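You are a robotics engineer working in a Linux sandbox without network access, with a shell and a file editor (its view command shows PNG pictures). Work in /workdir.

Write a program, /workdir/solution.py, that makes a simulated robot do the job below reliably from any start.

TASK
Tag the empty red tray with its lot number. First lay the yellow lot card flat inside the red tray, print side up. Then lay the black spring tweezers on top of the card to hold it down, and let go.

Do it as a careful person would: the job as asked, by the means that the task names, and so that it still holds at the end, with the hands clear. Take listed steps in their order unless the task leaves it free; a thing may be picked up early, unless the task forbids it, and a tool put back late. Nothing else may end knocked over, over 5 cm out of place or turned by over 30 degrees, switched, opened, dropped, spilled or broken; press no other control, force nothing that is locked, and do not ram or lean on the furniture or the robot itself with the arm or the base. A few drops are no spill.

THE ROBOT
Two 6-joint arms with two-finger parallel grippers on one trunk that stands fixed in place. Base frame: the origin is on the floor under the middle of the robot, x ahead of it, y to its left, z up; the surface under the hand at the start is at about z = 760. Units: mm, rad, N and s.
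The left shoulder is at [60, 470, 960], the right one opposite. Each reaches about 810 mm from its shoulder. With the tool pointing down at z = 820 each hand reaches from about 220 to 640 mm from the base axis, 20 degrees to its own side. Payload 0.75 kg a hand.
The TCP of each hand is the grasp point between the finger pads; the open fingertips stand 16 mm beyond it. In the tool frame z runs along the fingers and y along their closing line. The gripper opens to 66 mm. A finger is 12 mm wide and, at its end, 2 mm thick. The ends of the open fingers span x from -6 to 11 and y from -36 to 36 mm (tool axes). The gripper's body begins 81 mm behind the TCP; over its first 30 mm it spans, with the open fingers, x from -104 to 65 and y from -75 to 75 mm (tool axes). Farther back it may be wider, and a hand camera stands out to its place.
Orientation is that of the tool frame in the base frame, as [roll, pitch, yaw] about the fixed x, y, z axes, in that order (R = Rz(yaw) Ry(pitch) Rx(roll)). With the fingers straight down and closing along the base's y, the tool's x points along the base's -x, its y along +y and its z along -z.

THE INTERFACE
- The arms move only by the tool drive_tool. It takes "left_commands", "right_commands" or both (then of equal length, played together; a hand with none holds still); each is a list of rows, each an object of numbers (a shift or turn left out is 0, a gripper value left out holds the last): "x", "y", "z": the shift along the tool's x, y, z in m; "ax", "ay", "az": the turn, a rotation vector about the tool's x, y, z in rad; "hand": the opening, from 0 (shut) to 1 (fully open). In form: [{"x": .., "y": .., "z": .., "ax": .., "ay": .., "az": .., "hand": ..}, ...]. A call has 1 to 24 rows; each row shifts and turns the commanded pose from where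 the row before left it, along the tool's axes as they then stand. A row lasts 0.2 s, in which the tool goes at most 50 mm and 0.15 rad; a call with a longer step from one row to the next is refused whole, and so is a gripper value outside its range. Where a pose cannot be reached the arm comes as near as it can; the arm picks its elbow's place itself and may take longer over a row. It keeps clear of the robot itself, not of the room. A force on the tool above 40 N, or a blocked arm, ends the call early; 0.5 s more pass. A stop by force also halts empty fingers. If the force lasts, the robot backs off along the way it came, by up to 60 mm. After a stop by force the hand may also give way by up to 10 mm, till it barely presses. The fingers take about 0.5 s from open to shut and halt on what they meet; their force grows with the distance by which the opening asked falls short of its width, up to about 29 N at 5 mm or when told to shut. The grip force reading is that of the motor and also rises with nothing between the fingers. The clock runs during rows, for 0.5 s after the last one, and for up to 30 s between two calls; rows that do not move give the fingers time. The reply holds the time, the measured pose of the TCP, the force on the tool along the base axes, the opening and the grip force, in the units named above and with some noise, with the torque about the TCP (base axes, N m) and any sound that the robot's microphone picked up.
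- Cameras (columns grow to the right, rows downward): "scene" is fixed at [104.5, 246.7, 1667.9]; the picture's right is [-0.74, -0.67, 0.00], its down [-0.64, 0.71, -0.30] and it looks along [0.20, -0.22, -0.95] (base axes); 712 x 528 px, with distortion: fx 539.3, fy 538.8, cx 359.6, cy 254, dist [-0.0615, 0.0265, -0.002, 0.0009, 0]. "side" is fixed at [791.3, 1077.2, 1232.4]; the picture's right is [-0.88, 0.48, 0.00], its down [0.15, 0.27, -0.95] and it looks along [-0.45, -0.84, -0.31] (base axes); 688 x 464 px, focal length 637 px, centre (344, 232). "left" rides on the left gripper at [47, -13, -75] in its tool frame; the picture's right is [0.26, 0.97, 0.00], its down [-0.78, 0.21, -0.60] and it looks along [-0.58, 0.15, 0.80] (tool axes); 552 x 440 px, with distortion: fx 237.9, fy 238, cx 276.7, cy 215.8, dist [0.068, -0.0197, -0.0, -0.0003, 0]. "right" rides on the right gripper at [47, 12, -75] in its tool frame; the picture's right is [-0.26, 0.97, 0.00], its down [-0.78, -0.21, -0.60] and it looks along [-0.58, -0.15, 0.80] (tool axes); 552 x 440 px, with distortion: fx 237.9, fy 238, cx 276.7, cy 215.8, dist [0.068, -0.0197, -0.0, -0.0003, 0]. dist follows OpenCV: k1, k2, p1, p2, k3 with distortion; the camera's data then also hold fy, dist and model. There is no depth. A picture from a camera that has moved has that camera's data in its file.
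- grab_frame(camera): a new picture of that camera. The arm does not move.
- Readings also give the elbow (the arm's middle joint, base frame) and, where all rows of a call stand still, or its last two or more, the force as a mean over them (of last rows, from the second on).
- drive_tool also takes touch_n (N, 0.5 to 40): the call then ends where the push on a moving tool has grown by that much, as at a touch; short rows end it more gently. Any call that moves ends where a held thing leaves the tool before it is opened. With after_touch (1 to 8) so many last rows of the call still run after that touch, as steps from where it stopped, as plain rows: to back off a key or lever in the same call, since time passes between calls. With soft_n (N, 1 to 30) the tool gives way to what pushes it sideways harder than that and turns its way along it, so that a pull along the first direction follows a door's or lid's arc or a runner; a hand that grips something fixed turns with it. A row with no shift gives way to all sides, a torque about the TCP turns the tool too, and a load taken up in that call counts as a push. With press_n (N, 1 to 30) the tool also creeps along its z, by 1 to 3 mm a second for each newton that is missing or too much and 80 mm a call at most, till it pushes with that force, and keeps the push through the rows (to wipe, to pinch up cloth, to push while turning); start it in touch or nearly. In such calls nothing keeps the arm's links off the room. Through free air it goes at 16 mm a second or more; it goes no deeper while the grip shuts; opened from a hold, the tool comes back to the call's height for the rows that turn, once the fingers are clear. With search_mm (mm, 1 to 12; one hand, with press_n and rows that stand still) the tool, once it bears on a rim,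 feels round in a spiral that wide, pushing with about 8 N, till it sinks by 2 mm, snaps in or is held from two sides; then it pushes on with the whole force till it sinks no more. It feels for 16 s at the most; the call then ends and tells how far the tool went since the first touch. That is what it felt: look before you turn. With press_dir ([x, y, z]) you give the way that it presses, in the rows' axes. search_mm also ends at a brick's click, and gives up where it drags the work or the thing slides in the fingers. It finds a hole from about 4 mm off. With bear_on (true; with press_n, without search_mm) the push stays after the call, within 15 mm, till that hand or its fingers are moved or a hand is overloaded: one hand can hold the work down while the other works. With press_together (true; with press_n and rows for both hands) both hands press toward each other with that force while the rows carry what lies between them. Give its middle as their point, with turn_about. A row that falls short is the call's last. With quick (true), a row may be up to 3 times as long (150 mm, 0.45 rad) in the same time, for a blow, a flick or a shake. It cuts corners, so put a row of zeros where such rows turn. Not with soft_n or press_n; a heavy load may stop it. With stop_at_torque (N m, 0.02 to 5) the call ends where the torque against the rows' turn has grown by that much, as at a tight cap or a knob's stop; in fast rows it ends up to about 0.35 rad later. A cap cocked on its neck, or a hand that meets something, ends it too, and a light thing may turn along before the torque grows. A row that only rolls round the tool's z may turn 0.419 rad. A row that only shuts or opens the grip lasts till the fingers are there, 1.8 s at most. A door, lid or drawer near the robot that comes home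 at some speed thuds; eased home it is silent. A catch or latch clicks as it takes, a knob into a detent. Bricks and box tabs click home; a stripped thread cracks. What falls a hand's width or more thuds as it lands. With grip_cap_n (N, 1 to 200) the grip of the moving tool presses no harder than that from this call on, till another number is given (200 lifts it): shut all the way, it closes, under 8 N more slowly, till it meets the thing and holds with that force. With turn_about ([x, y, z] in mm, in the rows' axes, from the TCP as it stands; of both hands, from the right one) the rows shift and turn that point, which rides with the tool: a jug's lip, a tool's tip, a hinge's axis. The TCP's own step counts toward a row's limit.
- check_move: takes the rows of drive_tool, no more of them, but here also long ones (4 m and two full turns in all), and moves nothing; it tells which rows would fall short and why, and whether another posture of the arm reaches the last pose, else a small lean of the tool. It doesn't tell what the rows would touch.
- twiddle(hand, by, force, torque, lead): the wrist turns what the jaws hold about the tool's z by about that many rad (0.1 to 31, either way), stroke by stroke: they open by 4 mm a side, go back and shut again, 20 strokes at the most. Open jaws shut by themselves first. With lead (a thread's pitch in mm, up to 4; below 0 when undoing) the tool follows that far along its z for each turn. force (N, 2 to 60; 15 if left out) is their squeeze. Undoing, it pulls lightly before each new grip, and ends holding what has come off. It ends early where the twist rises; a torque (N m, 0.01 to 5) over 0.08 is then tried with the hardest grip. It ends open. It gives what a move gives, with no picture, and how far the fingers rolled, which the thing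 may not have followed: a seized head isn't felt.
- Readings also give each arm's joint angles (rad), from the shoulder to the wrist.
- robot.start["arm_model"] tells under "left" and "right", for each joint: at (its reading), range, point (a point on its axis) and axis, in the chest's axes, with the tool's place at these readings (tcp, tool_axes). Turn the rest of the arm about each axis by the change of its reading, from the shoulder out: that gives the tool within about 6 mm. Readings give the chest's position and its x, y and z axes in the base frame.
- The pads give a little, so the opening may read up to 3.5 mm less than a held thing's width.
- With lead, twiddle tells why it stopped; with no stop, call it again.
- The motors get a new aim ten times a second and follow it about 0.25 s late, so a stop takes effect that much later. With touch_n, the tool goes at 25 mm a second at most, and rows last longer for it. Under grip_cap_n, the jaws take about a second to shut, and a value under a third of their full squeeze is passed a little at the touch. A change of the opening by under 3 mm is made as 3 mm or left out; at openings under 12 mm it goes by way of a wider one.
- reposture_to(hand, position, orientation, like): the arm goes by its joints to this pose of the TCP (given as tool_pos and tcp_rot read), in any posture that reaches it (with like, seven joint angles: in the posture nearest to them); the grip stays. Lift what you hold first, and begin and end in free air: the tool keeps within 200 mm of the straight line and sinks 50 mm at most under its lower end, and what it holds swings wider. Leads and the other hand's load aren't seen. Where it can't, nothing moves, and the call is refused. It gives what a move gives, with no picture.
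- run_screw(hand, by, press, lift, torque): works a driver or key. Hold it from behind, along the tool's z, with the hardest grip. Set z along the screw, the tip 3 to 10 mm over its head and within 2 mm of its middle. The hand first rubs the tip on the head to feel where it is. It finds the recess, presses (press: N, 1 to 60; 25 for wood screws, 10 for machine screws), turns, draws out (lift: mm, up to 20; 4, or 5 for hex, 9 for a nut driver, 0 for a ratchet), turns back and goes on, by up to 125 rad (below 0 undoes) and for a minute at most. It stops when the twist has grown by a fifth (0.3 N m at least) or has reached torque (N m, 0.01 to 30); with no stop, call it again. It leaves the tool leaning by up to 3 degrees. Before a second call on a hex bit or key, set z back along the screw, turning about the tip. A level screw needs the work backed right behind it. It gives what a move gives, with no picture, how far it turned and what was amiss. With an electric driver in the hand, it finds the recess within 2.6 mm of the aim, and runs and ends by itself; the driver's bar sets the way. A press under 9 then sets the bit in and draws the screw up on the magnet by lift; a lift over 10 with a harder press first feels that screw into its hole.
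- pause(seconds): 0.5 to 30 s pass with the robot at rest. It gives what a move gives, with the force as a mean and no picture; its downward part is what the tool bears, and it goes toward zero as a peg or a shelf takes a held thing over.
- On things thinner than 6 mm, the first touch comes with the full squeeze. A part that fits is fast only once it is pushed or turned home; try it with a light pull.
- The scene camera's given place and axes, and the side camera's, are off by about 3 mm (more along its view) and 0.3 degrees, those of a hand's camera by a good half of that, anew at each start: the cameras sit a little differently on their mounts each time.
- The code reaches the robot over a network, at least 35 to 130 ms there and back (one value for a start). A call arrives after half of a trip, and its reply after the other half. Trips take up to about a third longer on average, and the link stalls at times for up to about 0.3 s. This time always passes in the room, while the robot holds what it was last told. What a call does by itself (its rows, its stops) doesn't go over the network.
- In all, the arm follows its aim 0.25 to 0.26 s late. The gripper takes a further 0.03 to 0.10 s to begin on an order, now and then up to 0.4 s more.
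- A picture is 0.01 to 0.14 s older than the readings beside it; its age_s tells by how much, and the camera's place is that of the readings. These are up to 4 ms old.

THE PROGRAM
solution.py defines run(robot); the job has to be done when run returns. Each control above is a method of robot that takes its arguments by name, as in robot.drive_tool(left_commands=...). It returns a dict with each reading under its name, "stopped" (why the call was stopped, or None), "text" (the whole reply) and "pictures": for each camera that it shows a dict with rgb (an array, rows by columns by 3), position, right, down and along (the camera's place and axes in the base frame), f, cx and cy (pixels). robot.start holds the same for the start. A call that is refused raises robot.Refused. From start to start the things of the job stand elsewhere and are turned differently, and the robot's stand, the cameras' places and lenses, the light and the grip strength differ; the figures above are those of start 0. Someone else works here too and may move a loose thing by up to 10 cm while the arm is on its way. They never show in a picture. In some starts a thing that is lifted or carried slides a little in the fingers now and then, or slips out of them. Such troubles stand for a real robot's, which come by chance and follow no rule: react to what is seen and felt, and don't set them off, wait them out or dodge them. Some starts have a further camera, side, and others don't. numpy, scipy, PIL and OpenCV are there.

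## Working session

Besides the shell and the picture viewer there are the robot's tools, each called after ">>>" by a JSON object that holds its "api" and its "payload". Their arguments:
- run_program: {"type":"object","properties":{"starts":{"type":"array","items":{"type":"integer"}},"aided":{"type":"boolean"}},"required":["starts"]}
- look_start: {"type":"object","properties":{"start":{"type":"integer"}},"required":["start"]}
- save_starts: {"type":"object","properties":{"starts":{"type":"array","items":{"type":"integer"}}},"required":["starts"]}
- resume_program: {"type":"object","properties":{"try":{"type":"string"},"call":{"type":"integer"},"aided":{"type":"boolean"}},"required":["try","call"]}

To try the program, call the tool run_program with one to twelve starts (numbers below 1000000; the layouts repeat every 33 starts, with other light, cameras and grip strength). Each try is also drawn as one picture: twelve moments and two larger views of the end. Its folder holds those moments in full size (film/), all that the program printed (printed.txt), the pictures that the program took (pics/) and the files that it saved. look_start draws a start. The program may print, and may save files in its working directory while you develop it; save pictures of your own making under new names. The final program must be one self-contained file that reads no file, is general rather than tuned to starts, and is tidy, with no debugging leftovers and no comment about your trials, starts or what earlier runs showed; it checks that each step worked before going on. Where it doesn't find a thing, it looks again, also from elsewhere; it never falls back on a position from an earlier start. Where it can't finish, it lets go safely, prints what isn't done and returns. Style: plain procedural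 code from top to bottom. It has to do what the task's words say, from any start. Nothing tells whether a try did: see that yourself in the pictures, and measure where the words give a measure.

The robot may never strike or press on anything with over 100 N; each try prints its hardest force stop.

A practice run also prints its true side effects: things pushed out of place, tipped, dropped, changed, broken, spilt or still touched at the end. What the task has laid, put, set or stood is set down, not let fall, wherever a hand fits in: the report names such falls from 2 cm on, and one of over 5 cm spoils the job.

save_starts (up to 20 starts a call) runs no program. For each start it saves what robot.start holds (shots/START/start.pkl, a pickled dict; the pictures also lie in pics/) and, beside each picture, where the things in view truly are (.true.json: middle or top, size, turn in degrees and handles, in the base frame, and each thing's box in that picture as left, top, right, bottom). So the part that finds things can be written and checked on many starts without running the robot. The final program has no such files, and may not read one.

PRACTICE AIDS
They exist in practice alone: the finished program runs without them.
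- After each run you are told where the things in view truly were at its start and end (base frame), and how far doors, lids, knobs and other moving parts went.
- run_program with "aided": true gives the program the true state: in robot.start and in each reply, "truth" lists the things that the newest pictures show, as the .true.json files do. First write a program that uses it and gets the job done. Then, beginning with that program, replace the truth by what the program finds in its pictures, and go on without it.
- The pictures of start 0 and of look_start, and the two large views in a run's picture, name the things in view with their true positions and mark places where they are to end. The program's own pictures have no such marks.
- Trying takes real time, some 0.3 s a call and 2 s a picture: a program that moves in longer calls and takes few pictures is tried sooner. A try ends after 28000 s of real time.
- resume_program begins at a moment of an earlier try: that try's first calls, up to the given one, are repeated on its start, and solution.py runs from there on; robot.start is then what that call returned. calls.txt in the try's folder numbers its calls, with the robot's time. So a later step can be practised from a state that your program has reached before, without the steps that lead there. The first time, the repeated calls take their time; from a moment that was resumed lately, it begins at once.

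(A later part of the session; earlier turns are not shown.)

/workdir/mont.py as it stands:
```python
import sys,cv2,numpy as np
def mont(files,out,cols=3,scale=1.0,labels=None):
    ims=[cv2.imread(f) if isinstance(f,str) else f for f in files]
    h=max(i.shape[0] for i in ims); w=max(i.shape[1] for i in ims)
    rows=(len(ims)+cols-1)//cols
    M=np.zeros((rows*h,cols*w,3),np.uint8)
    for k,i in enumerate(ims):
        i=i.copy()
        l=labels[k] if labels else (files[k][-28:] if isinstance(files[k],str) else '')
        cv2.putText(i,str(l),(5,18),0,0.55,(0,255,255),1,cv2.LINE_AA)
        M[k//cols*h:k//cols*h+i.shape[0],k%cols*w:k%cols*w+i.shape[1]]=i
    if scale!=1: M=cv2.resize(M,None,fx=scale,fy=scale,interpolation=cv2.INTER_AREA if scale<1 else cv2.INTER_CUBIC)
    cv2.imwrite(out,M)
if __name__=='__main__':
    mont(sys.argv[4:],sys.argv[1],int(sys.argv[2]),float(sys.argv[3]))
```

```bash
cd /workdir; cat parts/30_vision.py
```

```text
# ------------------------------------------------------------------ pictures

def look(state, camera):
    """A new picture. A hand's camera is placed by the joints' offsets as far as they are known."""
    view = prepared(state["robot"].grab_frame(camera=camera)["pictures"][camera])
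    if camera in HANDS:
        read, pose = read_pose(state, camera), tool_pose(state, camera)
        twist = pose[1] @ read[1].T
        view["place"] = pose[0] + twist @ (view["place"] - read[0])
        view["axes"] = view["axes"] @ twist.T
        play = forward(state, camera, joint_angles(state, camera))[1] * OFFSET_SPREAD
        play[:3] += np.cross(play[3:].T, view["place"] - pose[0]).T
        view["play"] = play
    return view


def prepared(picture):
    """A picture with its camera's matrices and its colour masks."""
    rgb = cv2.GaussianBlur(picture["rgb"].astype(np.float32), (0, 0), 0.7)
    red, green, blue = np.moveaxis(rgb, 2, 0)
    value = rgb.max(2)
    saturation = (value - rgb.min(2)) / (value + 6.0)
    view = {
        "place": np.array(picture["position"], float),
        "axes": np.array([picture["right"], picture["down"], picture["along"]], float),
        "matrix": np.array([[picture["f"], 0, picture["cx"]],
                            [0, picture.get("fy", picture["f"]), picture["cy"]], [0, 0, 1.0]]),
        "dist": np.array(picture.get("dist", np.zeros(5)), float),
        "yellow": ((np.minimum(red, green) - blue > 0.27 * value + 4) & (value > 60)
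                   & (np.abs(red - green) < 0.28 * value)),
        "red": (red - np.maximum(green, blue) > 0.22 * value + 4) & (np.abs(green - blue) < 0.25 * value),
        "teal": (np.minimum(green, blue) - red > 0.33 * value) & (green > 0.72 * blue),
        "black": np.clip((0.55 - saturation) / 0.25, 0, 1) * np.clip((140.0 - value) / 30.0, 0, 1),
        "value": value,
    }
    view["coloured"] = view["teal"] | view["red"] | view["yellow"]
    view["grey"] = ndimage.binary_opening(~view["coloured"], iterations=2)
    view["robot"] = ndimage.binary_opening((value < 85) & (saturation < 0.3), iterations=2)
    return view


def ideal(view, points):
    """Where points lie in an undistorted picture of focal length 1."""
    local = (np.atleast_2d(points) - view["place"]) @ view["axes"].T
    return local[:, :2] / np.maximum(local[:, 2:], 1.0)


def pixels(view, points):
    x, y = np.clip(ideal(view, points), -2.0, 2.0).T
    k1, k2, p1, p2, _ = view["dist"]
    square = x * x + y * y
    bounded = np.minimum(square, 2.5)
    gain = 1 + k1 * bounded + k2 * bounded ** 2
    bent = np.c_[x * gain + 2 * p1 * x * y + p2 * (square + 2 * x * x),
                 y * gain + p1 * (square + 2 * y * y) + 2 * p2 * x * y]
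    return bent * np.diag(view["matrix"])[:2] + view["matrix"][:2, 2]


def undistorted(view, spots):
    spots = np.asarray(spots, float).reshape(-1, 1, 2)
    return cv2.undistortPoints(spots, view["matrix"], view["dist"]).reshape(-1, 2)


def on_level(view, spots, z):
    """Where the rays through these pixels meet the height z."""
    rays = np.c_[undistorted(view, spots), np.ones(len(spots))] @ view["axes"]
    return view["place"] + rays * ((z - view["place"][2]) / np.minimum(rays[:, 2], -0.02))[:, None]


def sample(view, layer, points, outside=0.0):
    spots = pixels(view, points)
    return ndimage.map_coordinates(layer.astype(np.float32), spots.T[::-1], order=1, cval=outside)


def placed(pose, shape):
    return pose[0] + shape @ pose[1].T


def slab(size, bottom, top, radius=0.0):
    """Corners of a flat block about the origin; `radius` rounds its upright edges."""
    corners = []
    for quarter, signs in enumerate([(1, 1), (-1, 1), (-1, -1), (1, -1)]):
        for angle in np.linspace(0, np.pi / 2, 4 if radius else 1) + quarter * np.pi / 2:
            corners.append(signs * (size[:2] / 2 - radius) + radius * level_dir(angle)[:2])
    return np.array([[x, y, z] for z in (bottom, top) for x, y in corners])


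def tweezers_shape():
    """Both legs. The origin is under the middle, x runs to the points."""
    widths = [(-61, 7.0), (-59, 8.2), (-47, 8.4), (-15, 10.0), (5, 10.0), (20, 8.6), (37, 5.2), (61, 1.0)]
    return np.array([[x, side * width / 2, z] for x, width in widths for side in (-1, 1)
                     for z in (0.0, 2.5 + 0.185 * max(0, x + 47))])


CARD_SHAPE = slab(CARD, 0.0, 2.0)
BOX_SHAPE = slab(BOX, 0.0, BOX[2])
TRAY_SHAPE = slab(TRAY, 0.0, TRAY[2], 9.0)
TWEEZERS_SHAPE = tweezers_shape()


def outline(view, mask, hidden):
    """Undistorted points on a mask's outer edge, save those beside what may hide it."""
    fine = cv2.resize(cv2.GaussianBlur(mask.astype(np.float32), (0, 0), 0.8), None, fx=3, fy=3)
    contours = cv2.findContours((fine > 0.5).astype(np.uint8), cv2.RETR_EXTERNAL, cv2.CHAIN_APPROX_NONE)[0]
    if not contours:
        return np.zeros((0, 2))
    spots = (np.vstack([contour[:, 0] for contour in contours])[::3] - 1) / 3.0
    unsure = ndimage.binary_dilation(hidden, iterations=3)
    unsure[:3] = unsure[-3:] = unsure[:, :3] = unsure[:, -3:] = True
    columns, rows = np.clip(np.rint(spots).astype(int), 0, np.array(mask.shape[::-1]) - 1).T
    spots = spots[~unsure[rows, columns]]
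    return undistorted(view, spots) if len(spots) else spots


def outside_hull(corners, points):
    """How far points lie outside the convex hull of the corners (below 0: inside)."""
    hull = corners[cv2.convexHull(corners.astype(np.float32), returnPoints=False)[:, 0]]
    edges = np.roll(hull, -1, 0) - hull
    normals = np.c_[edges[:, 1], -edges[:, 0]] / (np.linalg.norm(edges, axis=1)[:, None] + 1e-12)
    return (points @ normals.T - (hull * normals).sum(1)).max(1)


def fit(view, points, shape, guess, spread, coarse=8.0, play=0.0):
    """Fit a convex shape near `guess` to an outline. `spread` tells how far it may stray along
    and about its own axes, `play` how far the joints that carry the camera may. The outline may
    lie a little inside or outside the true edge, as blur and glare make it.

    Returns the pose, the share of the outline that it explains, and the joints' change."""
    if len(points) < 30:
        return guess, 0.0, np.zeros(6)
    spread = np.r_[spread, 0.15, np.full(6, play)]
    free = np.flatnonzero(spread)

    def misfit(amounts):
        change = amounts * spread
        camera = view
        if play:
            place, axes = displaced((view["place"], view["axes"].T), view["play"] @ change[7:])
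            camera = {"place": place, "axes": axes.T}
        corners = ideal(camera, placed(moved(guess, change), shape))
        return outside_hull(corners, points) * view["matrix"][0, 0] - change[6]

    amounts = np.zeros(len(spread))
    for scale in np.r_[np.geomspace(coarse, 0.8, 14), [0.8] * 6]:
        errors = misfit(amounts)
        slopes = np.array([misfit(amounts + 1e-3 * np.eye(len(spread))[k]) - errors for k in free]).T / 1e-3
        weights = 200.0 / len(points) / (1 + (errors / scale) ** 2)
        step = np.linalg.solve(slopes.T @ (slopes * weights[:, None]) + np.eye(len(free)),
                               slopes.T @ (errors * weights) + amounts[free])
        amounts[free] -= step / max(1.0, np.abs(step).max())
    change = amounts * spread
    share = float(np.mean(np.abs(misfit(amounts)) < 1.3))
    return moved(guess, change), share, change[7:] * OFFSET_SPREAD


def patches(mask, least):
    """The connected parts of a mask with at least so many pixels, largest first."""
    labels, _ = ndimage.label(mask)
    sizes = np.bincount(labels.ravel())[1:]
    return [labels == k + 1 for k in np.argsort(-sizes)[:8] if sizes[k] >= least]


def footprint(view, mask, z):
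    """Middle, long-axis heading and sides of the rectangle round a mask at height z."""
    points = on_level(view, np.argwhere(mask & ~ndimage.binary_erosion(mask))[:, ::-1], z)
    middle, sides, angle = cv2.minAreaRect(points[:, :2].astype(np.float32))
    return np.r_[middle, z], np.radians(angle + (0 if sides[0] > sides[1] else 90)), sorted(sides)[::-1]


def within(view, pose, shape, margin):
    """Mask of the picture where a shape would be seen, grown by `margin` pixels."""
    mask = np.zeros(view["value"].shape, np.uint8)
    cv2.fillConvexPoly(mask, cv2.convexHull(np.rint(pixels(view, placed(pose, shape))).astype(np.int32)), 1)
    return cv2.distanceTransform(1 - mask, cv2.DIST_L2, 3) <= margin


def in_work_area(point):
    return 180 < point[0] < 690 and abs(point[1]) < 640


# ------------------------------------------------------------ finding things

def find_tray(view):
    for mask in patches(view["red"], 1500):
        middle, yaw, sides = footprint(view, mask, BENCH_Z + TRAY[2] / 2)
        if not (in_work_area(middle) and 170 < sides[0] < 300 and sides[1] > 110):
            continue
        middle[2] = BENCH_Z
        points = outline(view, mask, view["robot"] | view["yellow"])
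        fits = [fit(view, points, TRAY_SHAPE, (middle, about_z(yaw + extra)), [40, 40, 4, 0, 0, 0.5])
                for extra in (0, np.pi / 2)]
        pose, share, _ = max(fits, key=lambda found: found[1])
        if share > 0.6:
            return np.r_[pose[0][:2], BENCH_Z], pose[1]
    return None


def tray_outline(view, tray, margin):
    """The outline of whatever part of the tray is in sight near a known pose."""
    parts = patches(view["red"] & within(view, tray, TRAY_SHAPE, margin), 1200)
    if not parts:
        return np.zeros((0, 2))
    return outline(view, np.any(parts, 0), view["robot"] | view["yellow"])


def card_mask(view):
    return ndimage.binary_closing(view["yellow"], iterations=4) | view["yellow"]


def find_card(view):
    """The card's pose with its height and tilt free, and its outline; or None."""
    for mask in patches(card_mask(view), 400):
        middle, yaw, sides = footprint(view, mask, BENCH_Z + BOX[2] / 2)
        if not (in_work_area(middle) and 70 < sides[0] < 160 and 35 < sides[1] < 100):
            continue
        points = outline(view, mask, view["robot"])
        pose, share, _ = fit(view, points, CARD_SHAPE, (middle, about_z(yaw)), [30, 30, 40, 0.05, 0.05, 0.4])
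        if share > 0.7:
            return pose, points
    return None


def card_outline(view, card, margin, hidden):
    """The outline of whatever part of the card is in sight near a known pose."""
    near = within(view, card, CARD_SHAPE, margin)
    parts = [part for part in patches(card_mask(view), 150) if (part & near).sum() > 0.5 * part.sum()]
    return outline(view, np.any(parts, 0), hidden) if parts else np.zeros((0, 2))


def box_mask(view):
    return ~(view["teal"] | view["red"] | view["robot"]) & (view["value"] > 45)


def refit_box(view, guess, spread):
    band = within(view, guess, BOX_SHAPE, view["matrix"][0, 0] * 14 / np.linalg.norm(guess[0] - view["place"]))
    mask = ndimage.binary_opening(box_mask(view), iterations=1)
    parts = patches(mask & band, 500)
    if not parts:
        return guess, 0.0
    points = outline(view, parts[0], view["robot"] | view["yellow"] | (mask & ~band))
    return fit(view, points, BOX_SHAPE, guess, spread, 3.0)[:2]


def top_view(view, layer, middle, half, z, grid, outside=0.0):
    """A layer of the picture as seen from above on the level z; rows run along x."""
    xs, ys = (middle[k] + np.arange(-half[k], half[k] + 0.1, grid) for k in range(2))
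    points = np.stack(np.broadcast_arrays(xs[:, None], ys[None, :], z), -1)
    return sample(view, layer, points.reshape(-1, 3), outside).reshape(len(xs), len(ys)), points


def turned_grid(reach, grid, yaw):
    offsets = np.arange(-reach, reach + 0.1, grid)
    x, y = offsets[:, None], offsets[None, :]
    return x * np.cos(yaw) + y * np.sin(yaw), y * np.cos(yaw) - x * np.sin(yaw)


def mean_over(layer, region):
    return cv2.filter2D(layer, -1, region.astype(np.float32) / region.sum(), borderType=cv2.BORDER_REPLICATE)


def find_box(view, card):
    """The box under the card: the block that best fills the pale patch round it."""
    top = BENCH_Z + BOX[2]
    pale, points = top_view(view, box_mask(view), card[0], (240, 240), top, 4.0)
    near = np.linalg.norm(points - card[0], axis=2) < 125
    best = (0.0, None)
    for yaw in np.radians(np.arange(0, 180, 4)):
        along, across = turned_grid(152, 4.0, yaw)
        beyond = np.maximum(np.abs(along) - BOX[0] / 2, np.abs(across) - BOX[1] / 2)
        score = (mean_over(pale, beyond < 0) - 0.7 * mean_over(pale, (beyond > 0) & (beyond < 24))) * near
        spot = np.unravel_index(np.argmax(score), score.shape)
        if score[spot] > best[0]:
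            best = (score[spot], (points[spot] - UP * BOX[2], about_z(yaw)))
    if best[0] < 0.4:
        return None
    pose = best[1]
    for _ in range(3):
        pose, share = refit_box(view, pose, [15, 15, 0, 0, 0, 0.15])
    return pose if share > 0.5 else None


def find_tweezers(view, middle, half, z):
    """Poses of what looks like the tweezers within `half` of `middle`, the best first:
    a black bar with a coloured ground on both sides."""
    black, points = top_view(view, view["black"], middle, np.add(half, 80), z + 5, 2.0)
    ground, _ = top_view(view, view["coloured"], middle, np.add(half, 80), z + 5, 2.0, 0.5)
    scores = []
    for yaw in np.radians(np.arange(0, 180, 5)):
        along, across = turned_grid(86, 2.0, yaw)
        core = [mean_over(black, (np.abs(along - shift) < 22) & (np.abs(across) < 2.5)) for shift in (-22, 22)]
        flanks = [mean_over(ground, (np.abs(along) < 44) & (np.abs(across - shift) < 2)) for shift in (-14, 14)]
        ends = [mean_over(black, (np.abs(along - shift) < 8) & (np.abs(across) < 2.5)) for shift in (-74, 74)]
        scores.append(np.minimum(*core) - 0.7 * (1 - np.minimum(*flanks)) - 0.25 * np.add(*ends))
    score, turns = np.max(scores, 0), np.argmax(scores, 0)
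    score[(np.abs(points[..., :2] - middle[:2]) > half).any(2)] = 0
    found = []
    for _ in range(4):
        spot = np.unravel_index(np.argmax(score), score.shape)
        if score[spot] < 0.3:
            break
        pose, share = fit_tweezers(view, np.r_[points[spot][:2], z], np.radians(5 * turns[spot]))
        print("   tweezers?", points[spot], 5 * turns[spot], "score %.2f share %.2f" % (score[spot], share))  #DEV
        if share > 0.45:
            found.append((score[spot] + 0.4 * share, pose))
        score[np.linalg.norm(points - points[spot], axis=2) < 45] = 0
    return [pose for _, pose in sorted(found, key=lambda item: -item[0])]


def bar_outline(view, pose, width):
    """The outline of the colourless thing in a band of this width along a pose."""
    band = within(view, pose, slab(np.array([150.0, width]), 0.0, 18.0), 1)
    plain = ~view["coloured"]
    parts = patches(plain & band, 60)
    return outline(view, parts[0], plain & ~band) if parts else np.zeros((0, 2))


def fit_tweezers(view, middle, yaw):
    """Fit the tweezers, both ways round, to the bar about `middle`."""
    points = bar_outline(view, (middle, about_z(yaw)), 18.0)
    fits = [fit(view, points, TWEEZERS_SHAPE, (middle + 8 * level_dir(way), about_z(way)), [10, 10, 2, 0, 0, 0.15], 6.0)
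            for way in (yaw, yaw + np.pi)]
    misfits = [np.minimum(np.abs(outside_hull(ideal(view, placed(pose, TWEEZERS_SHAPE)), points)), 0.012).mean()
               if share else np.inf for pose, share, _ in fits]
    return fits[int(np.argmin(misfits))][:2]
```

```bash
cd /workdir; cat parts/40_job.py; cat dev.py
```

```text
# ------------------------------------------------------- surveying the bench

def other_views(state):
    """A new scene picture, then views from the hands, which are parked again after each."""
    yield look(state, "scene")
    for hand, y in (("left", 300.0), ("left", 80.0), ("right", -150.0)):
        follow(state, hand, [(np.array([330.0, y, 1040.0]), from_above(0.0, -0.25))], 40.0, FULL_OPENING)
        view = look(state, hand)
        park(state, hand)
        yield view


def search(state, overview, finder, name):
    """What the finder makes of the overview, or else of other views; and the view that showed it."""
    for views in ([overview], other_views(state)):
        for view in views:
            found = finder(view)
            if found:
                return found, view
    raise Setback(name + " cannot be found")


def facing(pose, way):
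    """The same pose of a symmetric thing, with its x axis more or less along `way`."""
    return pose if pose[1][:, 0] @ way > 0 else (pose[0], pose[1] @ about_z(np.pi))


def level_card(view, card, points, z):
    """The card's pose if it lay level at this height, and how well that fits."""
    ray = card[0] - view["place"]
    guess = view["place"] + ray * (z - view["place"][2]) / ray[2], about_z(heading(card[1][:, 0]))
    return fit(view, points, CARD_SHAPE, guess, [20, 20, 0, 0, 0, 0.2], 4.0)[:2]


def room_in_tray(tray, points):
    """How far the points keep from the tray's walls, at the least."""
    local = (points - tray[0]) @ tray[1]
    return float((TRAY[:2] / 2 - TRAY_WALL - np.abs(local[:, :2])).min())


def survey(state):
    """Find the tray and the card, and tell what the card lies on."""
    for hand in HANDS:
        park(state, hand)
    overview = look(state, "scene")
    tray, _ = search(state, overview, find_tray, "the red tray")
    found, view = search(state, overview, find_card, "the yellow card")
    scene = {"view": overview, "tray": tray, "card": found[0], "on": None}
    card, share = level_card(view, *found, TRAY_FLOOR)
    print("survey tray", tray[0], round(np.degrees(heading(tray[1][:, 0]))), "card", found[0][0], "room %.1f share %.2f" % (room_in_tray(tray, placed(card, CARD_SHAPE)), share))  #DEV
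    if room_in_tray(tray, placed(card, CARD_SHAPE)) > 0:
        return dict(scene, card=card, on="tray")
    card, _ = level_card(view, *found, BOX_TOP)
    box = find_box(view, card)
    if box is not None and (np.abs(relative(box, card)[0][:2]) < BOX[:2] / 2).all():
        box = facing(box, box[0] - shoulder(state, "left"))
        return dict(scene, card=facing(card, box[1][:, 0]), box=box, on="box")
    return scene


def sight(state, hand, view, points, shape, guess, play, limit):
    """Learn from a hand's picture of a known thing how the hand stands to it.
    Returns the thing's pose, or None where the picture shows it more than `limit` off."""
    before = guess[0] - tool_pose(state, hand)[0]
    pose, share, change = fit(view, points, shape, guess, [2.5, 2.5, 0, 0, 0, 0.012], 1.5 * limit, play)
    state["offsets"][hand] += change
    off = np.linalg.norm(pose[0] - tool_pose(state, hand)[0] - before)
    print("  sight", hand, len(points), "share %.2f off %.1f" % (share, off), "thing", pose[0] - guess[0], "offsets", np.degrees(state["offsets"][hand]))  #DEV
    if share < 0.6 or off > limit:
        state["offsets"][hand] -= change
        return None
    return pose


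def sight_card(state, hand, card, play, limit, hidden="robot"):
    view = look(state, hand)
    points = card_outline(view, card, 2.5 * limit, view[hidden])
    pose = sight(state, hand, view, points, CARD_SHAPE, card, play, limit)
    if pose is None:
        raise Setback("the card is no longer where it was")
    return pose


def check_card_unmoved(state, card):
    view = look(state, "scene")
    points = card_outline(view, card, 60, view["robot"])
    pose, share, _ = fit(view, points, CARD_SHAPE, card, [30, 30, 0, 0, 0, 0.2], 20.0)
    print("  unmoved?", pose[0] - card[0], share)  #DEV
    if share > 0.6 and np.linalg.norm(pose[0] - card[0]) > 6:
        raise Setback("the card has been moved")


# ------------------------------------------------------------ sliding the card

def overhang(box, card):
    """How far the middle of the card's near end stands out over the box's near end."""
    end = card[0] - card[1][:, 0] * CARD[0] / 2
    return float((box[0] - end) @ box[1][:, 0] - BOX[0] / 2)


def tip_depth(rotation, opening):
    """How far the lowest corner of the fingertips lies below the TCP."""
    corners = np.array([[x, y * (opening / 2 + 2), TIP] for x in (-6, 11) for y in (-1, 1)])
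    return float(-(corners @ rotation[2]).min())


def slide_card(state, card, goal, hand):
    """Press two fingertips on the card and slide it to the goal."""
    spread = 40.0
    state["offsets"][hand] = np.zeros(6)
    for pitch in np.radians([14, 28]):
        rotation = from_above(heading(-card[1][:, 0]), pitch)
        spot = placed(card, np.array([15.0, 0.0, 2.0])) - rotation @ np.array([2.5, 0.0, TIP])
        grip = relative(card, (np.r_[spot[:2], card[0][2] + 2 + tip_depth(rotation, spread)], rotation))
        if within_reach(state, hand, [raised(attached(card, grip), 70), raised(attached(goal, grip), 40)]):
            break
    follow(state, hand, [raised(attached(card, grip), 70)], 40.0, spread)
    card = sight_card(state, hand, card, 1.0, 30)
    follow(state, hand, [raised(attached(card, grip), 30)], 15.0)
    card = sight_card(state, hand, card, 0.4, 10)
    press = touch_down(state, hand, attached(card, grip)) + 4.0
    beyond = 5.0 * (goal[0] - card[0]) / max(10.0, np.linalg.norm(goal[0] - card[0]))
    follow(state, hand, [raised(attached(card, grip), -press),
                         raised(attached((goal[0] + beyond, goal[1]), grip), -press)], 8.0)
    print("  slid", tool_pose(state, hand)[0] - attached(goal, grip)[0], state["reading"][hand + "_wrist_force"])  #DEV
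    follow(state, hand, [raised(tool_pose(state, hand), 40)], 10.0)


# ------------------------------------------------------------- moving the card

GRASP_SLOPE = np.radians(33)
CARD_GAP = 36.0
CARD_BITE = np.array([2.0, 7.0, 2.0])       # where the card's edge is to lie between the open fingers
# The way down into the tray: the fingertips' height over its floor, the fingers' slope
# in degrees, how far they have drawn back, and their opening.
LAYING = [(70, 36, 0, 0), (50, 37, 0, 0), (36, 42, 0, 0), (25, 50, 0, 0), (17, 58, 0, 14), (12, 67, 6, 20)]


def card_grasp(card, skew, back=0.0):
    """The left hand's pose for the card's near end. A skewed hand takes it nearer to its corner."""
    rotation = from_side("left", heading(card[1][:, 0]) + skew, GRASP_SLOPE)
    edge = placed(card, np.array([-CARD[0] / 2, -45.0 * skew, 1.0]))
    return edge - rotation @ (CARD_BITE + [0, 0, back]), rotation


def grasp_skew(state, card):
    for skew in np.radians([0, 10, -10, 20, -20, 30, -30]):
        if within_reach(state, "left", [raised(card_grasp(card, skew, 70), 35), card_grasp(card, skew),
                                       raised(card_grasp(card, skew, -12), 95)]):
            return skew
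    return None


def take_card(state, card, skew):
    """Pinch the overhanging end and lift it, turning the card about its far end.
    Returns the card's pose in the tool frame."""
    state["offsets"]["left"] = np.zeros(6)
    follow(state, "left", [raised(card_grasp(card, skew, 70), 35)], 38.0, CARD_GAP)
    card = sight_card(state, "left", card, 1.0, 32)
    settle(state, "left", card_grasp(card, skew, 28), 2.5)
    check_card_unmoved(state, card)
    card = sight_card(state, "left", card, 0.5, 10)
    grasp = card_grasp(card, skew)
    settle(state, "left", grasp, 1.5, 8.0)
    card = sight_card(state, "left", card, 0.3, 6)
    grasp = card_grasp(card, skew)
    correct(state, "left", grasp[0], 2.0)
    print("  at card: edge", relative(tool_pose(state, "left"), (placed(card, np.array([-CARD[0] / 2, -45.0 * skew, 1.0])), card[1]))[0])  #DEV
    set_opening(state, "left", 0.0, grip_cap_n=200)
    ahead = level_dir(heading(grasp[1][:, 2]))
    pinch = grasp[0] + grasp[1] @ CARD_BITE
    length = ((placed(card, CARD_SHAPE) - pinch) @ ahead).max()
    arc = [(grasp[0] + length * (UP * np.sin(angle) + ahead * 0.5 * (1 - np.cos(angle))), grasp[1])
           for angle in np.linspace(0, GRASP_SLOPE, 5)[1:]]
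    follow(state, "left", arc + [raised(arc[-1], 18)], 12.0)
    tipped = turn(np.cross(UP, ahead) * GRASP_SLOPE)
    return CARD_BITE * [1, 0, 1] + grasp[1].T @ tipped @ (card[0] - pinch), grasp[1].T @ tipped @ card[1]


def check_card_held(state, view, held):
    """See that the card is in the hand. Returns its pose in the tool frame."""
    tool = tool_pose(state, "left")
    card = attached(tool, held)
    pinch = (tool[0] + tool[1] @ [0, 0, TIP], card[1])
    middle = relative(pinch, card)[0]
    pose, share, _ = fit(view, card_outline(view, card, 20, view["robot"]), CARD_SHAPE + middle, pinch,
                         [5, 5, 1, 0.03, 0.1, 0.2], 10.0)
    held = relative(tool, (placed(pose, middle), pose[1]))
    print("  held", held[0], np.degrees(turn_vector(card[1].T @ pose[1])), "share %.2f" % share)  #DEV
    if share < 0.6:
        raise Setback("the card is not in the hand")
    return held


def laying_way(tray, held, azimuth):
    """The hand's poses over the tray and down into it, for a card pointing along `azimuth`."""
    ahead, side = level_dir(azimuth), from_side("left", azimuth, 0.0)[:, 0]
    local = placed(held, CARD_SHAPE) - [0, 0, TIP]
    corners = np.outer(local[:, 2], ahead) + np.outer(local[:, 0], side)
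    tips = np.r_[tray[0][:2], TRAY_FLOOR] - corners.mean(0)
    while room_in_tray(tray, tips + ahead + corners) > 17:
        tips = tips + ahead
    length = local[:, 2].max()
    hover = (length * np.sin(np.radians(LAYING[0][1])) + TRAY[2] + 22, LAYING[0][1], 0, 0)
    way = []
    for height, slope, back, _ in [hover] + LAYING:
        rotation = from_side("left", azimuth, np.radians(slope))
        lean = min(height / length, np.sin(np.radians(slope)))
        forth = 0.5 * length * (1 - np.sqrt(1 - lean ** 2)) - back
        way.append((tips + UP * height + ahead * forth - TIP * rotation[:, 2], rotation))
    return way


def laying_azimuth(state, tray, held):
    """A way to point the card: along the tray's sides if the arm reaches so, and turned little."""
    now = heading(tool_pose(state, "left")[1][:, 2])
    square = now + wrap(heading(tray[1][:, 0]) - now, np.pi / 2)
    for azimuth in ([square] if square > now - 0.3 else []) + list(now + np.radians(np.arange(0, 61, 10))):
        way = laying_way(tray, held, azimuth)
        if within_reach(state, "left", way + [raised(way[-1], 60)]):
            return azimuth
    raise Setback("the tray is out of reach")


def lay_card(state, tray, held):
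    """Carry the card over the tray, set its far end on the floor and let the near end down."""
    azimuth = laying_azimuth(state, tray, held)
    hover = laying_way(tray, held, azimuth)[0]
    start = tool_pose(state, "left")
    follow(state, "left", [(np.r_[hover[0][:2], max(hover[0][2], start[0][2])], hover[1]), hover], 25.0)
    view = look(state, "scene")
    held = check_card_held(state, view, held)
    tray, share, _ = fit(view, tray_outline(view, tray, 80), TRAY_SHAPE, tray, [40, 40, 0, 0, 0, 0.3], 25.0)
    way = laying_way(tray, held, azimuth)
    print("lay", round(np.degrees(azimuth)), tray[0], "share %.2f" % share)  #DEV
    settle(state, "left", way[1], 3.0, 14.0)
    for pose, (_, _, _, opening) in zip(way[2:], LAYING[1:]):
        follow(state, "left", [pose], 6.0, opening, grip_cap_n=8)
        print("  laying", tool_pose(state, "left")[0] - pose[0], state["reading"]["left_width"], state["reading"]["left_gripper_force"], state["reading"]["left_wrist_force"])  #DEV
        _truth()  #DEV
    follow(state, "left", [raised(way[-1], 60)], 15.0, grip_cap_n=200)


def move_card(state, scene):
    if scene["on"] != "box":
        raise Setback("the card lies where it cannot be taken")
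    box, card = scene["box"], scene["card"]
    skew = grasp_skew(state, card)
    askew = abs(wrap(heading(card[1][:, 0]) - heading(box[1][:, 0])))
    print("card: overhang %.1f askew %.1f skew" % (overhang(box, card), np.degrees(askew)), skew)  #DEV
    if skew is None or overhang(box, card) - 38 * np.sin(askew) < 10:
        nearer = -8.0 * np.sign(box[1][0, 1])
        goal = placed(box, np.array([(CARD[0] - BOX[0]) / 2 - 24, nearer, BOX[2]])), box[1]
        slide_card(state, card, goal, "right")
        return
    lay_card(state, scene["tray"], take_card(state, card, skew))


# --------------------------------------------------------- moving the tweezers

TWEEZERS_GAP = 21.0
TWEEZERS_HOLD = np.array([-10.0, 0.0, 0.0])     # their widest place, about where they balance
# Points on the open fingers and on the low side of the gripper's body, in the tool frame.
HAND_POINTS = np.array([[2.5 + x * (8 + 0.3 * up), y * (TWEEZERS_GAP / 2 + 2 + 0.5 * up), TIP - up]
                        for up in (0, 20, 40, 50) for x in (-1, 0, 1) for y in (-1, 1)]
                       + [[68.0, y, -72.0] for y in (-35, -13, 10)])


def tweezers_grasp(tweezers, yaw, pitch, roll=0.0):
    """The hand's pose, heading about along `yaw`, with the fingertips on the ground beside the tweezers."""
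    rotation = from_above(heading(facing(tweezers, level_dir(yaw))[1][:, 0]), pitch, roll)
    spot = placed(tweezers, TWEEZERS_HOLD) - rotation @ np.array([2.5, 0.0, TIP])
    return np.r_[spot[:2], tweezers[0][2] + tip_depth(rotation, TWEEZERS_GAP)], rotation


def free_room(view, tray, tweezers):
    """For each pixel, how many mm it is from anything on the bench but the tray and the tweezers."""
    known = within(view, tweezers, slab(np.array([150.0, 16.0]), 0, 20), 2) | within(view, tray, TRAY_SHAPE, 3)
    clutter = ndimage.binary_opening(~view["teal"] & ~known)
    scale = np.linalg.norm(tweezers[0] - view["place"]) / view["matrix"][0, 0]
    return (ndimage.distance_transform_edt(~clutter) - ndimage.distance_transform_edt(clutter)) * scale


def clearance(view, room, tray, grasp):
    """How far the hand keeps from the tray's walls and from other things, taken as 52 mm high."""
    points = placed(grasp, HAND_POINTS)
    ground = np.c_[points[:, :2], np.full(len(points), BENCH_Z)]
    heights = points[:, 2] - BENCH_Z
    others = np.max([sample(view, room, points, 50.0), sample(view, room, ground, 50.0), heights - 52], 0)
    outside = (np.abs((points - tray[0]) @ tray[1])[:, :2] - TRAY[:2] / 2).max(1)
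    if room_in_tray(tray, grasp[0][None]) > 0:
        outside = -TRAY_WALL - outside
    return float(min(others.min(), np.maximum(outside, heights - TRAY[2]).min()))


def tweezers_rest(card, yaw, slant):
    """The tweezers' pose on the middle of the card, `slant` off its long axis, pointing about along `yaw`."""
    return facing((card[0] + UP * 2, card[1] @ about_z(slant)), level_dir(yaw))


def plan_tweezers(state, view, tray, card, tweezers):
    """How the left hand is to head and lean to take the tweezers, and how to head to lay them down."""
    room = free_room(view, tray, tweezers)
    outward = heading(tweezers[0] - shoulder(state, "left"))
    plans = []
    for pitch in np.radians([0, 14, 27]):
        for yaw in heading(tweezers[1][:, 0]) + np.array([0.0, np.pi]):
            for roll in np.radians([0, 7, -7, 14, -14]):
                clear = clearance(view, room, tray, tweezers_grasp(tweezers, yaw, pitch, roll))
                cost = max(0.0, 8 - clear) + 16 * abs(roll) + 8 * pitch + 0.5 * abs(wrap(yaw - outward))
                plans.append((cost, yaw, pitch, roll))
    outward = heading(card[0] - shoulder(state, "left"))
    for cost, yaw, pitch, roll in sorted(plans):
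        grasp = tweezers_grasp(tweezers, yaw, pitch, roll)
        if not within_reach(state, "left", [raised(grasp, 110), grasp]):
            continue
        for slant, way in [(0, 0), (0, np.pi), (0.35, 0), (-0.35, 0)]:
            rest = tweezers_rest(card, outward + way, slant)
            rest_yaw = heading(rest[1][:, 0])
            release = tweezers_grasp(rest, rest_yaw, pitch)
            if within_reach(state, "left", [raised(grasp, 90), raised(release, 85), release]):
                print("plan %.1f" % cost, np.degrees([yaw, pitch, roll, rest_yaw, slant]), "clear %.1f" % clearance(view, room, tray, grasp))  #DEV
                return (yaw, pitch, roll), (rest_yaw, slant)
    raise Setback("the tweezers are out of reach")


def sight_tweezers(state, tweezers):
    """The tweezers' pose from close by, where the hand's camera sees only part of them."""
    view = look(state, "left")
    points = bar_outline(view, tweezers, 30.0)
    pose, share, _ = fit(view, points, TWEEZERS_SHAPE, tweezers, [1, 6, 1.5, 0, 0, 0.05], 15.0)
    print("  tweezers seen", relative(tweezers, pose)[0], "share %.2f" % share)  #DEV
    if share < 0.5 or np.linalg.norm(pose[0] - tweezers[0]) > 12:
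        raise Setback("the tweezers are no longer where they were")
    return np.r_[pose[0][:2], tweezers[0][2]], pose[1]


def holds_tweezers(state):
    """Squeezed flat, the tweezers hardly part the fingers; then the hand's camera tells."""
    view = look(state, "left")  #DEV
    beside = placed(tool_pose(state, "left"), np.array([[x, 0.0, 11.0] for x in range(18, 34, 3)]))  #DEV
    print("  holds", state["reading"]["left_width"], sample(view, view["black"], beside).mean())  #DEV
    if state["reading"]["left_width"] > 3.0:
        return True
    view = look(state, "left")
    beside = placed(tool_pose(state, "left"), np.array([[x, 0.0, 11.0] for x in range(18, 34, 3)]))
    return sample(view, view["black"], beside).mean() > 0.4


def take_tweezers(state, tweezers, lean):
    """Pinch the tweezers across both legs and lift them. Returns whether they point along the hand's heading."""
    follow(state, "left", [raised(tweezers_grasp(tweezers, *lean), 110)], 40.0, 50.0)
    found = find_tweezers(look(state, "left"), tweezers[0], (40, 40), tweezers[0][2])
    if not found or abs(wrap(heading(found[0][1][:, 0]) - heading(tweezers[1][:, 0]), np.pi)) > 0.3:
        state["mistaken"].append(tweezers[0])
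        raise Setback("the tweezers are not where they seemed to be")
    print("  tweezers found", found[0][0] - tweezers[0], np.degrees(heading(found[0][1][:, 0])))  #DEV
    tweezers = np.r_[found[0][0][:2], tweezers[0][2]], found[0][1]
    for height in (62.0, 26.0):
        settle(state, "left", raised(tweezers_grasp(tweezers, *lean), height), 3.0, 15.0, TWEEZERS_GAP)
        tweezers = sight_tweezers(state, tweezers)
    grasp = tweezers_grasp(tweezers, *lean)
    touch_down(state, "left", grasp)
    state["put back"] = lambda: set_tweezers_down(state, grasp)
    set_opening(state, "left", 0.0, grip_cap_n=200)
    print("tweezers width", state["reading"]["left_width"], tool_pose(state, "left")[0] - grasp[0])  #DEV
    follow(state, "left", [raised(grasp, 25), raised(grasp, 90)], 15.0)
    if not holds_tweezers(state):
        raise Setback("the tweezers are not in the hand")
    return tweezers[1][:, 0] @ level_dir(lean[0]) > 0


def set_tweezers_down(state, release):
    """Come down from above until the tweezers or the fingertips touch, let go and lift the hand."""
    if np.linalg.norm(tool_pose(state, "left")[0][:2] - release[0][:2]) > 25:
        pose = tool_pose(state, "left")
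        follow(state, "left", [raised(pose, max(0.0, release[0][2] + 85 - pose[0][2])), raised(release, 85)])
    settle(state, "left", raised(release, 30), 5.0, 15.0)
    touch_down(state, "left", release)
    set_opening(state, "left", TWEEZERS_GAP + 3)
    state["put back"] = None
    follow(state, "left", [raised(tool_pose(state, "left"), 25), raised(release, 80)], 15.0)


def lay_tweezers(state, card, points_ahead, pitch, yaw, slant):
    way = yaw if points_ahead else yaw + np.pi
    follow(state, "left", [raised(tweezers_grasp(tweezers_rest(card, way, slant), yaw, pitch), 85)])
    if not holds_tweezers(state):
        raise Setback("the tweezers have slipped from the hand")
    card = sight_card(state, "left", card, 0.5, 22, "grey")
    set_tweezers_down(state, tweezers_grasp(tweezers_rest(card, way, slant), yaw, pitch))


def tweezers_on_card(view, card):
    found = find_tweezers(view, card[0], (70, 70), TRAY_FLOOR + 2)
    return [pose for pose in found if (np.abs(relative(card, pose)[0][:2]) < CARD / 2 - 12).all()]


def loose_tweezers(state, view, tray):
    """The likeliest pose of the tweezers on the bench or in the tray, or None."""
    for pose in find_tweezers(view, np.array([450.0, 0.0, 0.0]), (195, 560), BENCH_Z):
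        if sum(np.linalg.norm(pose[0][:2] - place[:2]) < 25 for place in state["mistaken"]) < 2:
            z = TRAY_FLOOR if room_in_tray(tray, pose[0][None]) > 0 else BENCH_Z
            return np.r_[pose[0][:2], z], pose[1]
    return None


def move_tweezers(state, scene):
    tray, card = scene["tray"], scene["card"]
    tweezers, view = search(state, scene["view"], lambda view: loose_tweezers(state, view, tray), "the tweezers")
    lean, rest = plan_tweezers(state, view, tray, card, tweezers)
    points_ahead = take_tweezers(state, tweezers, lean)
    lay_tweezers(state, card, points_ahead, lean[1], *rest)


# --------------------------------------------------------------------- the job

def let_go(state):
    """Set down whatever may still be in the hand."""
    for _ in range(3):
        try:
            if state["put back"]:
                state["put back"]()
            return
        except Setback as setback:
            print("Setback:", setback)


def run(robot):
    state = dict(new_state(robot), **{"put back": None, "mistaken": []})
    for _ in range(9):
        try:
            scene = survey(state)
            if scene["on"] != "tray":
                move_card(state, scene)
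            elif not tweezers_on_card(scene["view"], scene["card"]):
                move_tweezers(state, scene)
            else:
                print("The card lies in the tray and the tweezers lie on it.")
                return
        except Setback as setback:
            print("Setback:", setback)
            let_go(state)
    print("Not done.")

# ---- development wrapper
import pickle as _pk, traceback as _tb
np.set_printoptions(precision=2, suppress=True, linewidth=170)
_LOG = []
import builtins as _bi
_OUT = open('trace.txt', 'w')
def print(*a, **k):
    _bi.print('[%d]' % len(_LOG), *a, file=_OUT, flush=True)
    if str(a[0]).startswith(('Setback', 'Not', 'The')): _bi.print(' '.join(map(str, a))[:100])
class _Rob:
    def __init__(s, r): s._r = r; s.start = r.start; s.Refused = r.Refused; s.last = r.start
    def __getattr__(s, n):
        f = getattr(s._r, n)
        def call(*a, **k):
            out = f(*a, **k)
            if 'left_tool_pos' in out: s.last = out
            _LOG.append(dict(call=n, args=k, r={x: y for x, y in out.items()}, last={x: y for x, y in s.last.items() if x not in ('text', 'pictures', 'truth')}))
            if n == 'drive_tool':
                snd = [l for l in out['text'].split('\n') if 'sound' in l or 'heard' in l]
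                if snd: print('  SOUND', out['clock'], snd)
            return out
        return call
def _truth(tag=''):
    for t in _LOG[-1]['r'].get('truth', []):
        if 'centre' in t and 'size' in t and (('route' in t['name'] and not tag) or (tag and t['name'] == 'tweezers')): print('   truth', tag, len(_LOG), t['name'][-8:], t['centre'], t['yaw'], t['tilt'], t['foot_top_z'])
_run = run
def run(robot):
    try: _run(_Rob(robot))
    finally: _pk.dump(dict(start=robot.start, log=_LOG), open('log.pkl', 'wb'))
```

```bash
cd /workdir; cat rep.py tl.py seq.py lib.py; ls runs | tail -12; ls runs/014_start31; cat runs/014_start31/trace.txt | cut -c1-170 | grep -v "correct\|laying\|truth" | tail -60
```

```text
import sys,glob,pickle,numpy as np,re
# compact report of a batch of runs
for d in sorted(glob.glob(f'runs/{int(sys.argv[1]):03d}_start*'),key=lambda x:int(x.split('start')[1])):
    t=open(d+'/trace.txt').read().split('\n')
    ev=[re.sub(r'\(the read.*','',l)[:110] for l in t if re.search('Setback|STOP|SOUND|Not done',l)]
    pat=sys.argv[2] if len(sys.argv)>2 else None
    print(d.split('/')[1],'|'.join(ev))
    if pat:
        for l in t:
            if re.search(pat,l): print('    ',l[:150])
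import pickle,sys,numpy as np
d=pickle.load(open(sys.argv[1]+'/log.pkl','rb')); h=sys.argv[2]; name=sys.argv[3]
for k in range(int(sys.argv[4]),min(len(d['log']),int(sys.argv[5]))+1):
    l=d['log'][k-1]; r=l['r']
    t=[(t['centre'],t['yaw'],t['tilt']) for t in r.get('truth',[]) if t['name'].endswith(name) and 'size' in t and 'centre' in t]
    if l['call']=='grab_frame': print(k,'  pic',l['args']['camera'],t)
    else: print(k,r['clock'],len(l['args'].get(h+'_commands',[])),r[h+'_tool_pos'],r[h+'_wrist_force'],r[h+'_width'],r[h+'_gripper_force'],t,r['stopped'] or '')
import sys,glob,cv2,numpy as np
from mont import mont
d=sys.argv[1]; nums=[int(a) for a in sys.argv[4:]]
fs=[f for n in nums for f in glob.glob(f'{d}/pics/{n:03d}_*.png')]
ims=[]
for f in fs:
    im=cv2.imread(f)
    if 'side' in f: im=(255*(im/255.)**0.7).astype(np.uint8)
    ims.append(cv2.resize(im,(552,int(552*im.shape[0]/im.shape[1])),interpolation=cv2.INTER_AREA))
mont(ims,'v/a.png',int(sys.argv[2]),float(sys.argv[3]),labels=[f.split('/')[-1][:-4] for f in fs])
import pickle,json,glob,sys,time
for f in sorted(glob.glob('/workdir/parts/*.py')): exec(open(f).read())
np.set_printoptions(precision=1,suppress=True,linewidth=170)
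def truth(s):
    T={}
    for f in glob.glob(f'shots/{s}/pics/*.true.json'):
        for t in json.load(open(f))['things']:
            if 'centre' in t: T.setdefault(t['name'],t)
    return T
def err(pose,t,per=np.pi):
    if pose is None: return 'None'.ljust(26)
    return '%5.1f %5.1f %5.1f %6.1f '%(pose[0][0]-t['centre'][0],pose[0][1]-t['centre'][1],pose[0][2]-t['foot_top_z'][0],np.degrees(wrap(heading(pose[1][:,0])-np.radians(t['yaw']),per)))
013_start6
013_start9
014_start11
014_start13
014_start14
014_start15
014_start17
014_start18
014_start19
014_start2
014_start21
014_start31
calls.txt
film
film.png
log.pkl
pics
printed.txt
solution.py
trace.txt
[61] survey tray [344.59  84.71 760.  ] 105 card [352.53  60.25 764.8 ] room 11.0 share 1.00
[61]    tweezers? [414.5   -9.74 771.  ] 15 score 0.32 share 0.84
[61]    tweezers? [443. 458. 765.] 120 score 0.48 share 0.00
[61]    tweezers? [279. 182. 765.] 15 score 0.43 share 1.00
[61]    tweezers? [339. -30. 765.] 15 score 0.40 share 0.74
[61]    tweezers? [433. 158. 765.] 105 score 0.40 share 0.85
[61] plan 19.1 [ 15.51   0.   -14.   -73.87   0.  ] clear -6.7
[63]    tweezers? [273.69 175.04 765.  ] 10 score 0.45 share 0.50
[63]    tweezers? [323.69 187.04 765.  ] 10 score 0.34 share 0.48
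[63]   tweezers found [-8.29 -8.4   0.24] 13.240444352953187
[65]   tweezers seen [-2.67  3.89  0.99] share 0.11
[65] Setback: the tweezers are no longer where they were
[67] survey tray [344.57  84.7  760.  ] 105 card [352.5   60.32 765.16] room 11.1 share 1.00
[67]    tweezers? [414.47  -9.67 771.  ] 15 score 0.32 share 0.81
[67]    tweezers? [443. 458. 765.] 120 score 0.47 share 0.00
[67]    tweezers? [279. 182. 765.] 15 score 0.44 share 0.98
[67]    tweezers? [431. 166. 765.] 105 score 0.41 share 0.88
[67]    tweezers? [339. -30. 765.] 15 score 0.40 share 0.77
[67] plan 19.0 [ 15.17   0.   -14.   -73.93   0.  ] clear -6.5
[69]    tweezers? [273.4  174.53 765.  ] 10 score 0.49 share 0.52
[69]    tweezers? [325.4  186.53 765.  ] 10 score 0.43 share 0.50
[69]   tweezers found [-8.14 -8.74  0.02] 13.121145609897779
[71]   tweezers seen [-1.39  4.53  0.94] share 0.12
[71] Setback: the tweezers are no longer where they were
[73] survey tray [344.6  84.7 760. ] 105 card [352.54  60.26 764.76] room 11.0 share 1.00
[73]    tweezers? [414.52  -9.74 771.  ] 15 score 0.31 share 0.85
[73]    tweezers? [443. 458. 765.] 120 score 0.48 share 0.00
[73]    tweezers? [279. 182. 765.] 15 score 0.43 share 1.00
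[73]    tweezers? [339. -30. 765.] 15 score 0.40 share 0.74
[73]    tweezers? [431. 166. 765.] 105 score 0.40 share 0.88
[73] plan 19.1 [ 15.43   0.   -14.   -73.89   0.  ] clear -6.6
[75]    tweezers? [274.92 174.9  765.  ] 10 score 0.50 share 0.48
[75]    tweezers? [326.92 186.9  765.  ] 10 score 0.44 share 0.50
[75]   tweezers found [-9.35 -8.87  0.01] 13.141908395077067
[77]   tweezers seen [-2.66  5.    0.9 ] share 0.12
[77] Setback: the tweezers are no longer where they were
[79] survey tray [344.59  84.71 760.  ] 105 card [352.53  60.28 765.22] room 11.0 share 1.00
[79]    tweezers? [414.49  -9.72 771.  ] 20 score 0.32 share 0.90
[79]    tweezers? [443. 458. 765.] 120 score 0.45 share 0.00
[79]    tweezers? [279. 182. 765.] 15 score 0.43 share 0.00
[79]    tweezers? [431. 166. 765.] 105 score 0.40 share 0.86
[79]    tweezers? [339. -30. 765.] 15 score 0.40 share 0.74
[79] plan 21.2 [-76.27   0.   -14.   -73.91   0.  ] clear -9.0
[81]    tweezers? [433.63 151.79 765.  ] 105 score 0.30 share 0.53
[81]   tweezers found [ 0.29 -6.25  1.48] -75.73325155263014
[85]   tweezers seen [-0.21 -0.31  1.35] share 0.42
[85] Setback: the tweezers are no longer where they were
[87] survey tray [344.62  84.71 760.  ] 105 card [352.55  60.23 764.76] room 10.9 share 1.00
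[87]    tweezers? [414.53  -9.76 771.  ] 15 score 0.32 share 0.85
[87]    tweezers? [443. 460. 765.] 120 score 0.46 share 0.00
[87]    tweezers? [279. 182. 765.] 15 score 0.44 share 0.99
[87]    tweezers? [431. 166. 765.] 105 score 0.40 share 0.88
[87]    tweezers? [339. -30. 765.] 15 score 0.40 share 0.75
[87] plan 19.0 [ 15.36   0.   -14.   -73.88   0.  ] clear -6.6
[89]    tweezers? [274.35 174.77 765.  ] 10 score 0.50 share 0.48
[89]    tweezers? [326.35 186.77 765.  ] 10 score 0.43 share 0.50
[89]   tweezers found [-8.11 -8.57  0.05] 13.274147156452361
[91]   tweezers seen [-1.92  4.83  0.91] share 0.11
[91] Setback: the tweezers are no longer where they were
[91] Not done.
```

```bash
cd /workdir; cat runs/014_start31/trace.txt | cut -c1-170 | grep -v "correct\|laying\|truth" | head -60; cat runs/014_start31/printed.txt | cut -c1-300 | tail -30; ls runs/014_start31/pics | tr '\n' ' '
```

```text
[3] survey tray [345.14  87.46 760.  ] 105 card [ 418.51 -140.2   816.27] room -217.9 share 0.99
[3] card: overhang 18.3 askew 0.1 skew 0.0
[5]   sight left 382 share 0.98 off 4.6 thing [0.23 0.73 0.  ] offsets [ 0.24  0.29 -0.25  1.02 -1.16 -1.67]
[7]   unmoved? [-0.23 -0.69  0.  ] 1.0
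[8]   sight left 421 share 0.89 off 0.5 thing [ 0.13 -0.05  0.  ] offsets [ 0.25  0.36 -0.24  1.23 -1.2  -1.88]
[11]   sight left 509 share 0.85 off 0.3 thing [0.01 0.13 0.  ] offsets [ 0.25  0.34 -0.25  1.18 -1.21 -1.85]
[11]   at card: edge [2.48 7.58 1.07]
[15]   held [ 7.05 -0.88 66.35] [-0.22 -2.03 -0.45] share 1.00
[15] lay -75 [345.08  87.43 760.  ] share 0.94
[24] survey tray [345.16  87.45 760.  ] 105 card [352.86  61.28 765.39] room 9.6 share 1.00
[24]    tweezers? [414.82  -6.71 771.  ] 20 score 0.32 share 0.86
[24]    tweezers? [379. 234. 765.] 0 score 0.96 share 0.98
[24]    tweezers? [443. 460. 765.] 120 score 0.47 share 0.00
[24]    tweezers? [279. 184. 765.] 15 score 0.43 share 0.99
[24]    tweezers? [337. -28. 765.] 15 score 0.42 share 0.79
[24] plan 4.7 [ -0.06   0.   -14.   -73.63   0.  ] clear 7.5
[26]    tweezers? [389.02 231.64 765.  ] 0 score 1.00 share 1.00
[26]    tweezers? [359.02 197.64 765.  ] 15 score 0.54 share 0.68
[26]   tweezers found [ 7.74 -1.06 -1.53] -0.7144970456100042
[28]   tweezers seen [-0.22  0.73 -0.82] share 1.00
[30]   tweezers seen [0.09 0.44 0.19] share 1.00
[32]   touch 2.0 [-0.12 -0.48 -1.16] 5.8 [5.1, -1.8, 6.7]
[33]   touch 5.0 [-0.04 -0.49 -1.35] 5.8 [-4.6, 5.8, 14.9]
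[34] tweezers width 8.5 [-0.04 -0.39 -2.16]
[36]   holds 8.5 1.0
[38]   holds 0.0 0.22723283
[39] Setback: the tweezers have slipped from the hand
[40] STOP stopped in row 15 (left hand): the held thing left the tool; the commanded pose is now the measured one []
[40] Setback: the left arm was stopped: stopped in row 15 (left hand): the held thing left the tool; the commanded pose is now the measured one
[43]   touch 2.0 [ 0.03  0.28 -2.87] 6.9 [-6.5, 3.6, 6.1]
[44]   touch 5.0 [ 1.25 -1.88 -4.29] 6.9 [-10.7, 7.0, 8.3]
[45]   touch 8.0 [ 1.57 -1.94 -4.38] 6.9 [-1.0, 1.5, 14.4]
[49] survey tray [344.59  84.72 760.  ] 105 card [352.51  60.28 764.32] room 11.0 share 1.00
[49]    tweezers? [414.49  -9.72 771.  ] 15 score 0.32 share 0.86
[49]    tweezers? [443. 460. 765.] 120 score 0.47 share 0.00
[49]    tweezers? [279. 182. 765.] 15 score 0.43 share 0.98
[49]    tweezers? [433. 158. 765.] 105 score 0.41 share 0.85
[49]    tweezers? [339. -30. 765.] 15 score 0.40 share 0.76
[49] plan 19.1 [ 15.29   0.   -14.   -73.88   0.  ] clear -6.6
[51]    tweezers? [273.43 174.5  765.  ] 10 score 0.50 share 0.50
[51]    tweezers? [323.43 186.5  765.  ] 10 score 0.44 share 0.49
[51]   tweezers found [-9.06 -8.72  0.05] 13.357006107749738
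[53]   tweezers seen [-1.82  3.77  0.95] share 0.11
[53] Setback: the tweezers are no longer where they were
[55] survey tray [344.61  84.71 760.  ] 105 card [352.54  60.23 763.88] room 10.9 share 1.00
[55]    tweezers? [414.53  -9.76 771.  ] 15 score 0.32 share 0.84
[55]    tweezers? [443. 460. 765.] 120 score 0.47 share 0.00
[55]    tweezers? [279. 182. 765.] 15 score 0.43 share 0.98
[55]    tweezers? [339. -30. 765.] 15 score 0.40 share 0.73
[55]    tweezers? [435. 150. 765.] 105 score 0.40 share 0.85
[55] plan 19.0 [ 15.17   0.   -14.   -73.84   0.  ] clear -6.5
[57]    tweezers? [273.4  174.53 765.  ] 10 score 0.50 share 0.48
[57]    tweezers? [323.4  186.53 765.  ] 10 score 0.42 share 0.47
[57]   tweezers found [-8.74 -8.72  0.03] 13.418095252613334
[59]   tweezers seen [-1.37  4.72  0.93] share 0.08
[59] Setback: the tweezers are no longer where they were
[61] survey tray [344.59  84.71 760.  ] 105 card [352.53  60.25 764.8 ] room 11.0 share 1.00
[61]    tweezers? [414.5   -9.74 771.  ] 15 score 0.32 share 0.84
[61]    tweezers? [443. 458. 765.] 120 score 0.48 share 0.00
[61]    tweezers? [279. 182. 765.] 15 score 0.43 share 1.00
Setback: the tweezers have slipped from the hand
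Setback: the left arm was stopped: stopped in row 15 (left hand): the held thing left the tool; the 
Setback: the tweezers are no longer where they were
Setback: the tweezers are no longer where they were
Setback: the tweezers are no longer where they were
Setback: the tweezers are no longer where they were
Setback: the tweezers are no longer where they were
Setback: the tweezers are no longer where they were
Setback: the tweezers are no longer where they were
Not done.
000_left.json 000_left.png 000_right.json 000_right.png 000_scene.json 000_scene.png 000_side.json 000_side.png 004_scene.json 004_scene.png 007_left.json 007_left.png 009_scene.json 009_scene.png 010_left.json 010_left.png 013_left.json 013_left.png 018_scene.json 018_scene.png 029_scene.json 029_scene.png 032_left.json 032_left.png 034_left.json 034_left.png 036_left.json 036_left.png 044_left.json 044_left.png 046_left.json 046_left.png 047_left.json 047_left.png 060_scene.json 060_scene.png 063_left.json 063_left.png 065_left.json 065_left.png 068_scene.json 068_scene.png 071_left.json 071_left.png 073_left.json 073_left.png 076_scene.json 076_scene.png 079_left.json 079_left.png 081_left.json 081_left.png 084_scene.json 084_scene.png 086_left.json 086_left.png 089_left.json 089_left.png 091_scene.json 091_scene.png 093_left.json 093_left.png 096_left.json 096_left.png 098_scene.json 098_scene.png 100_left.json 100_left.png 105_left.json 105_left.png 107_scene.json 107_scene.png 109_left.json 109_left.png 111_left.json 111_left.png 
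```

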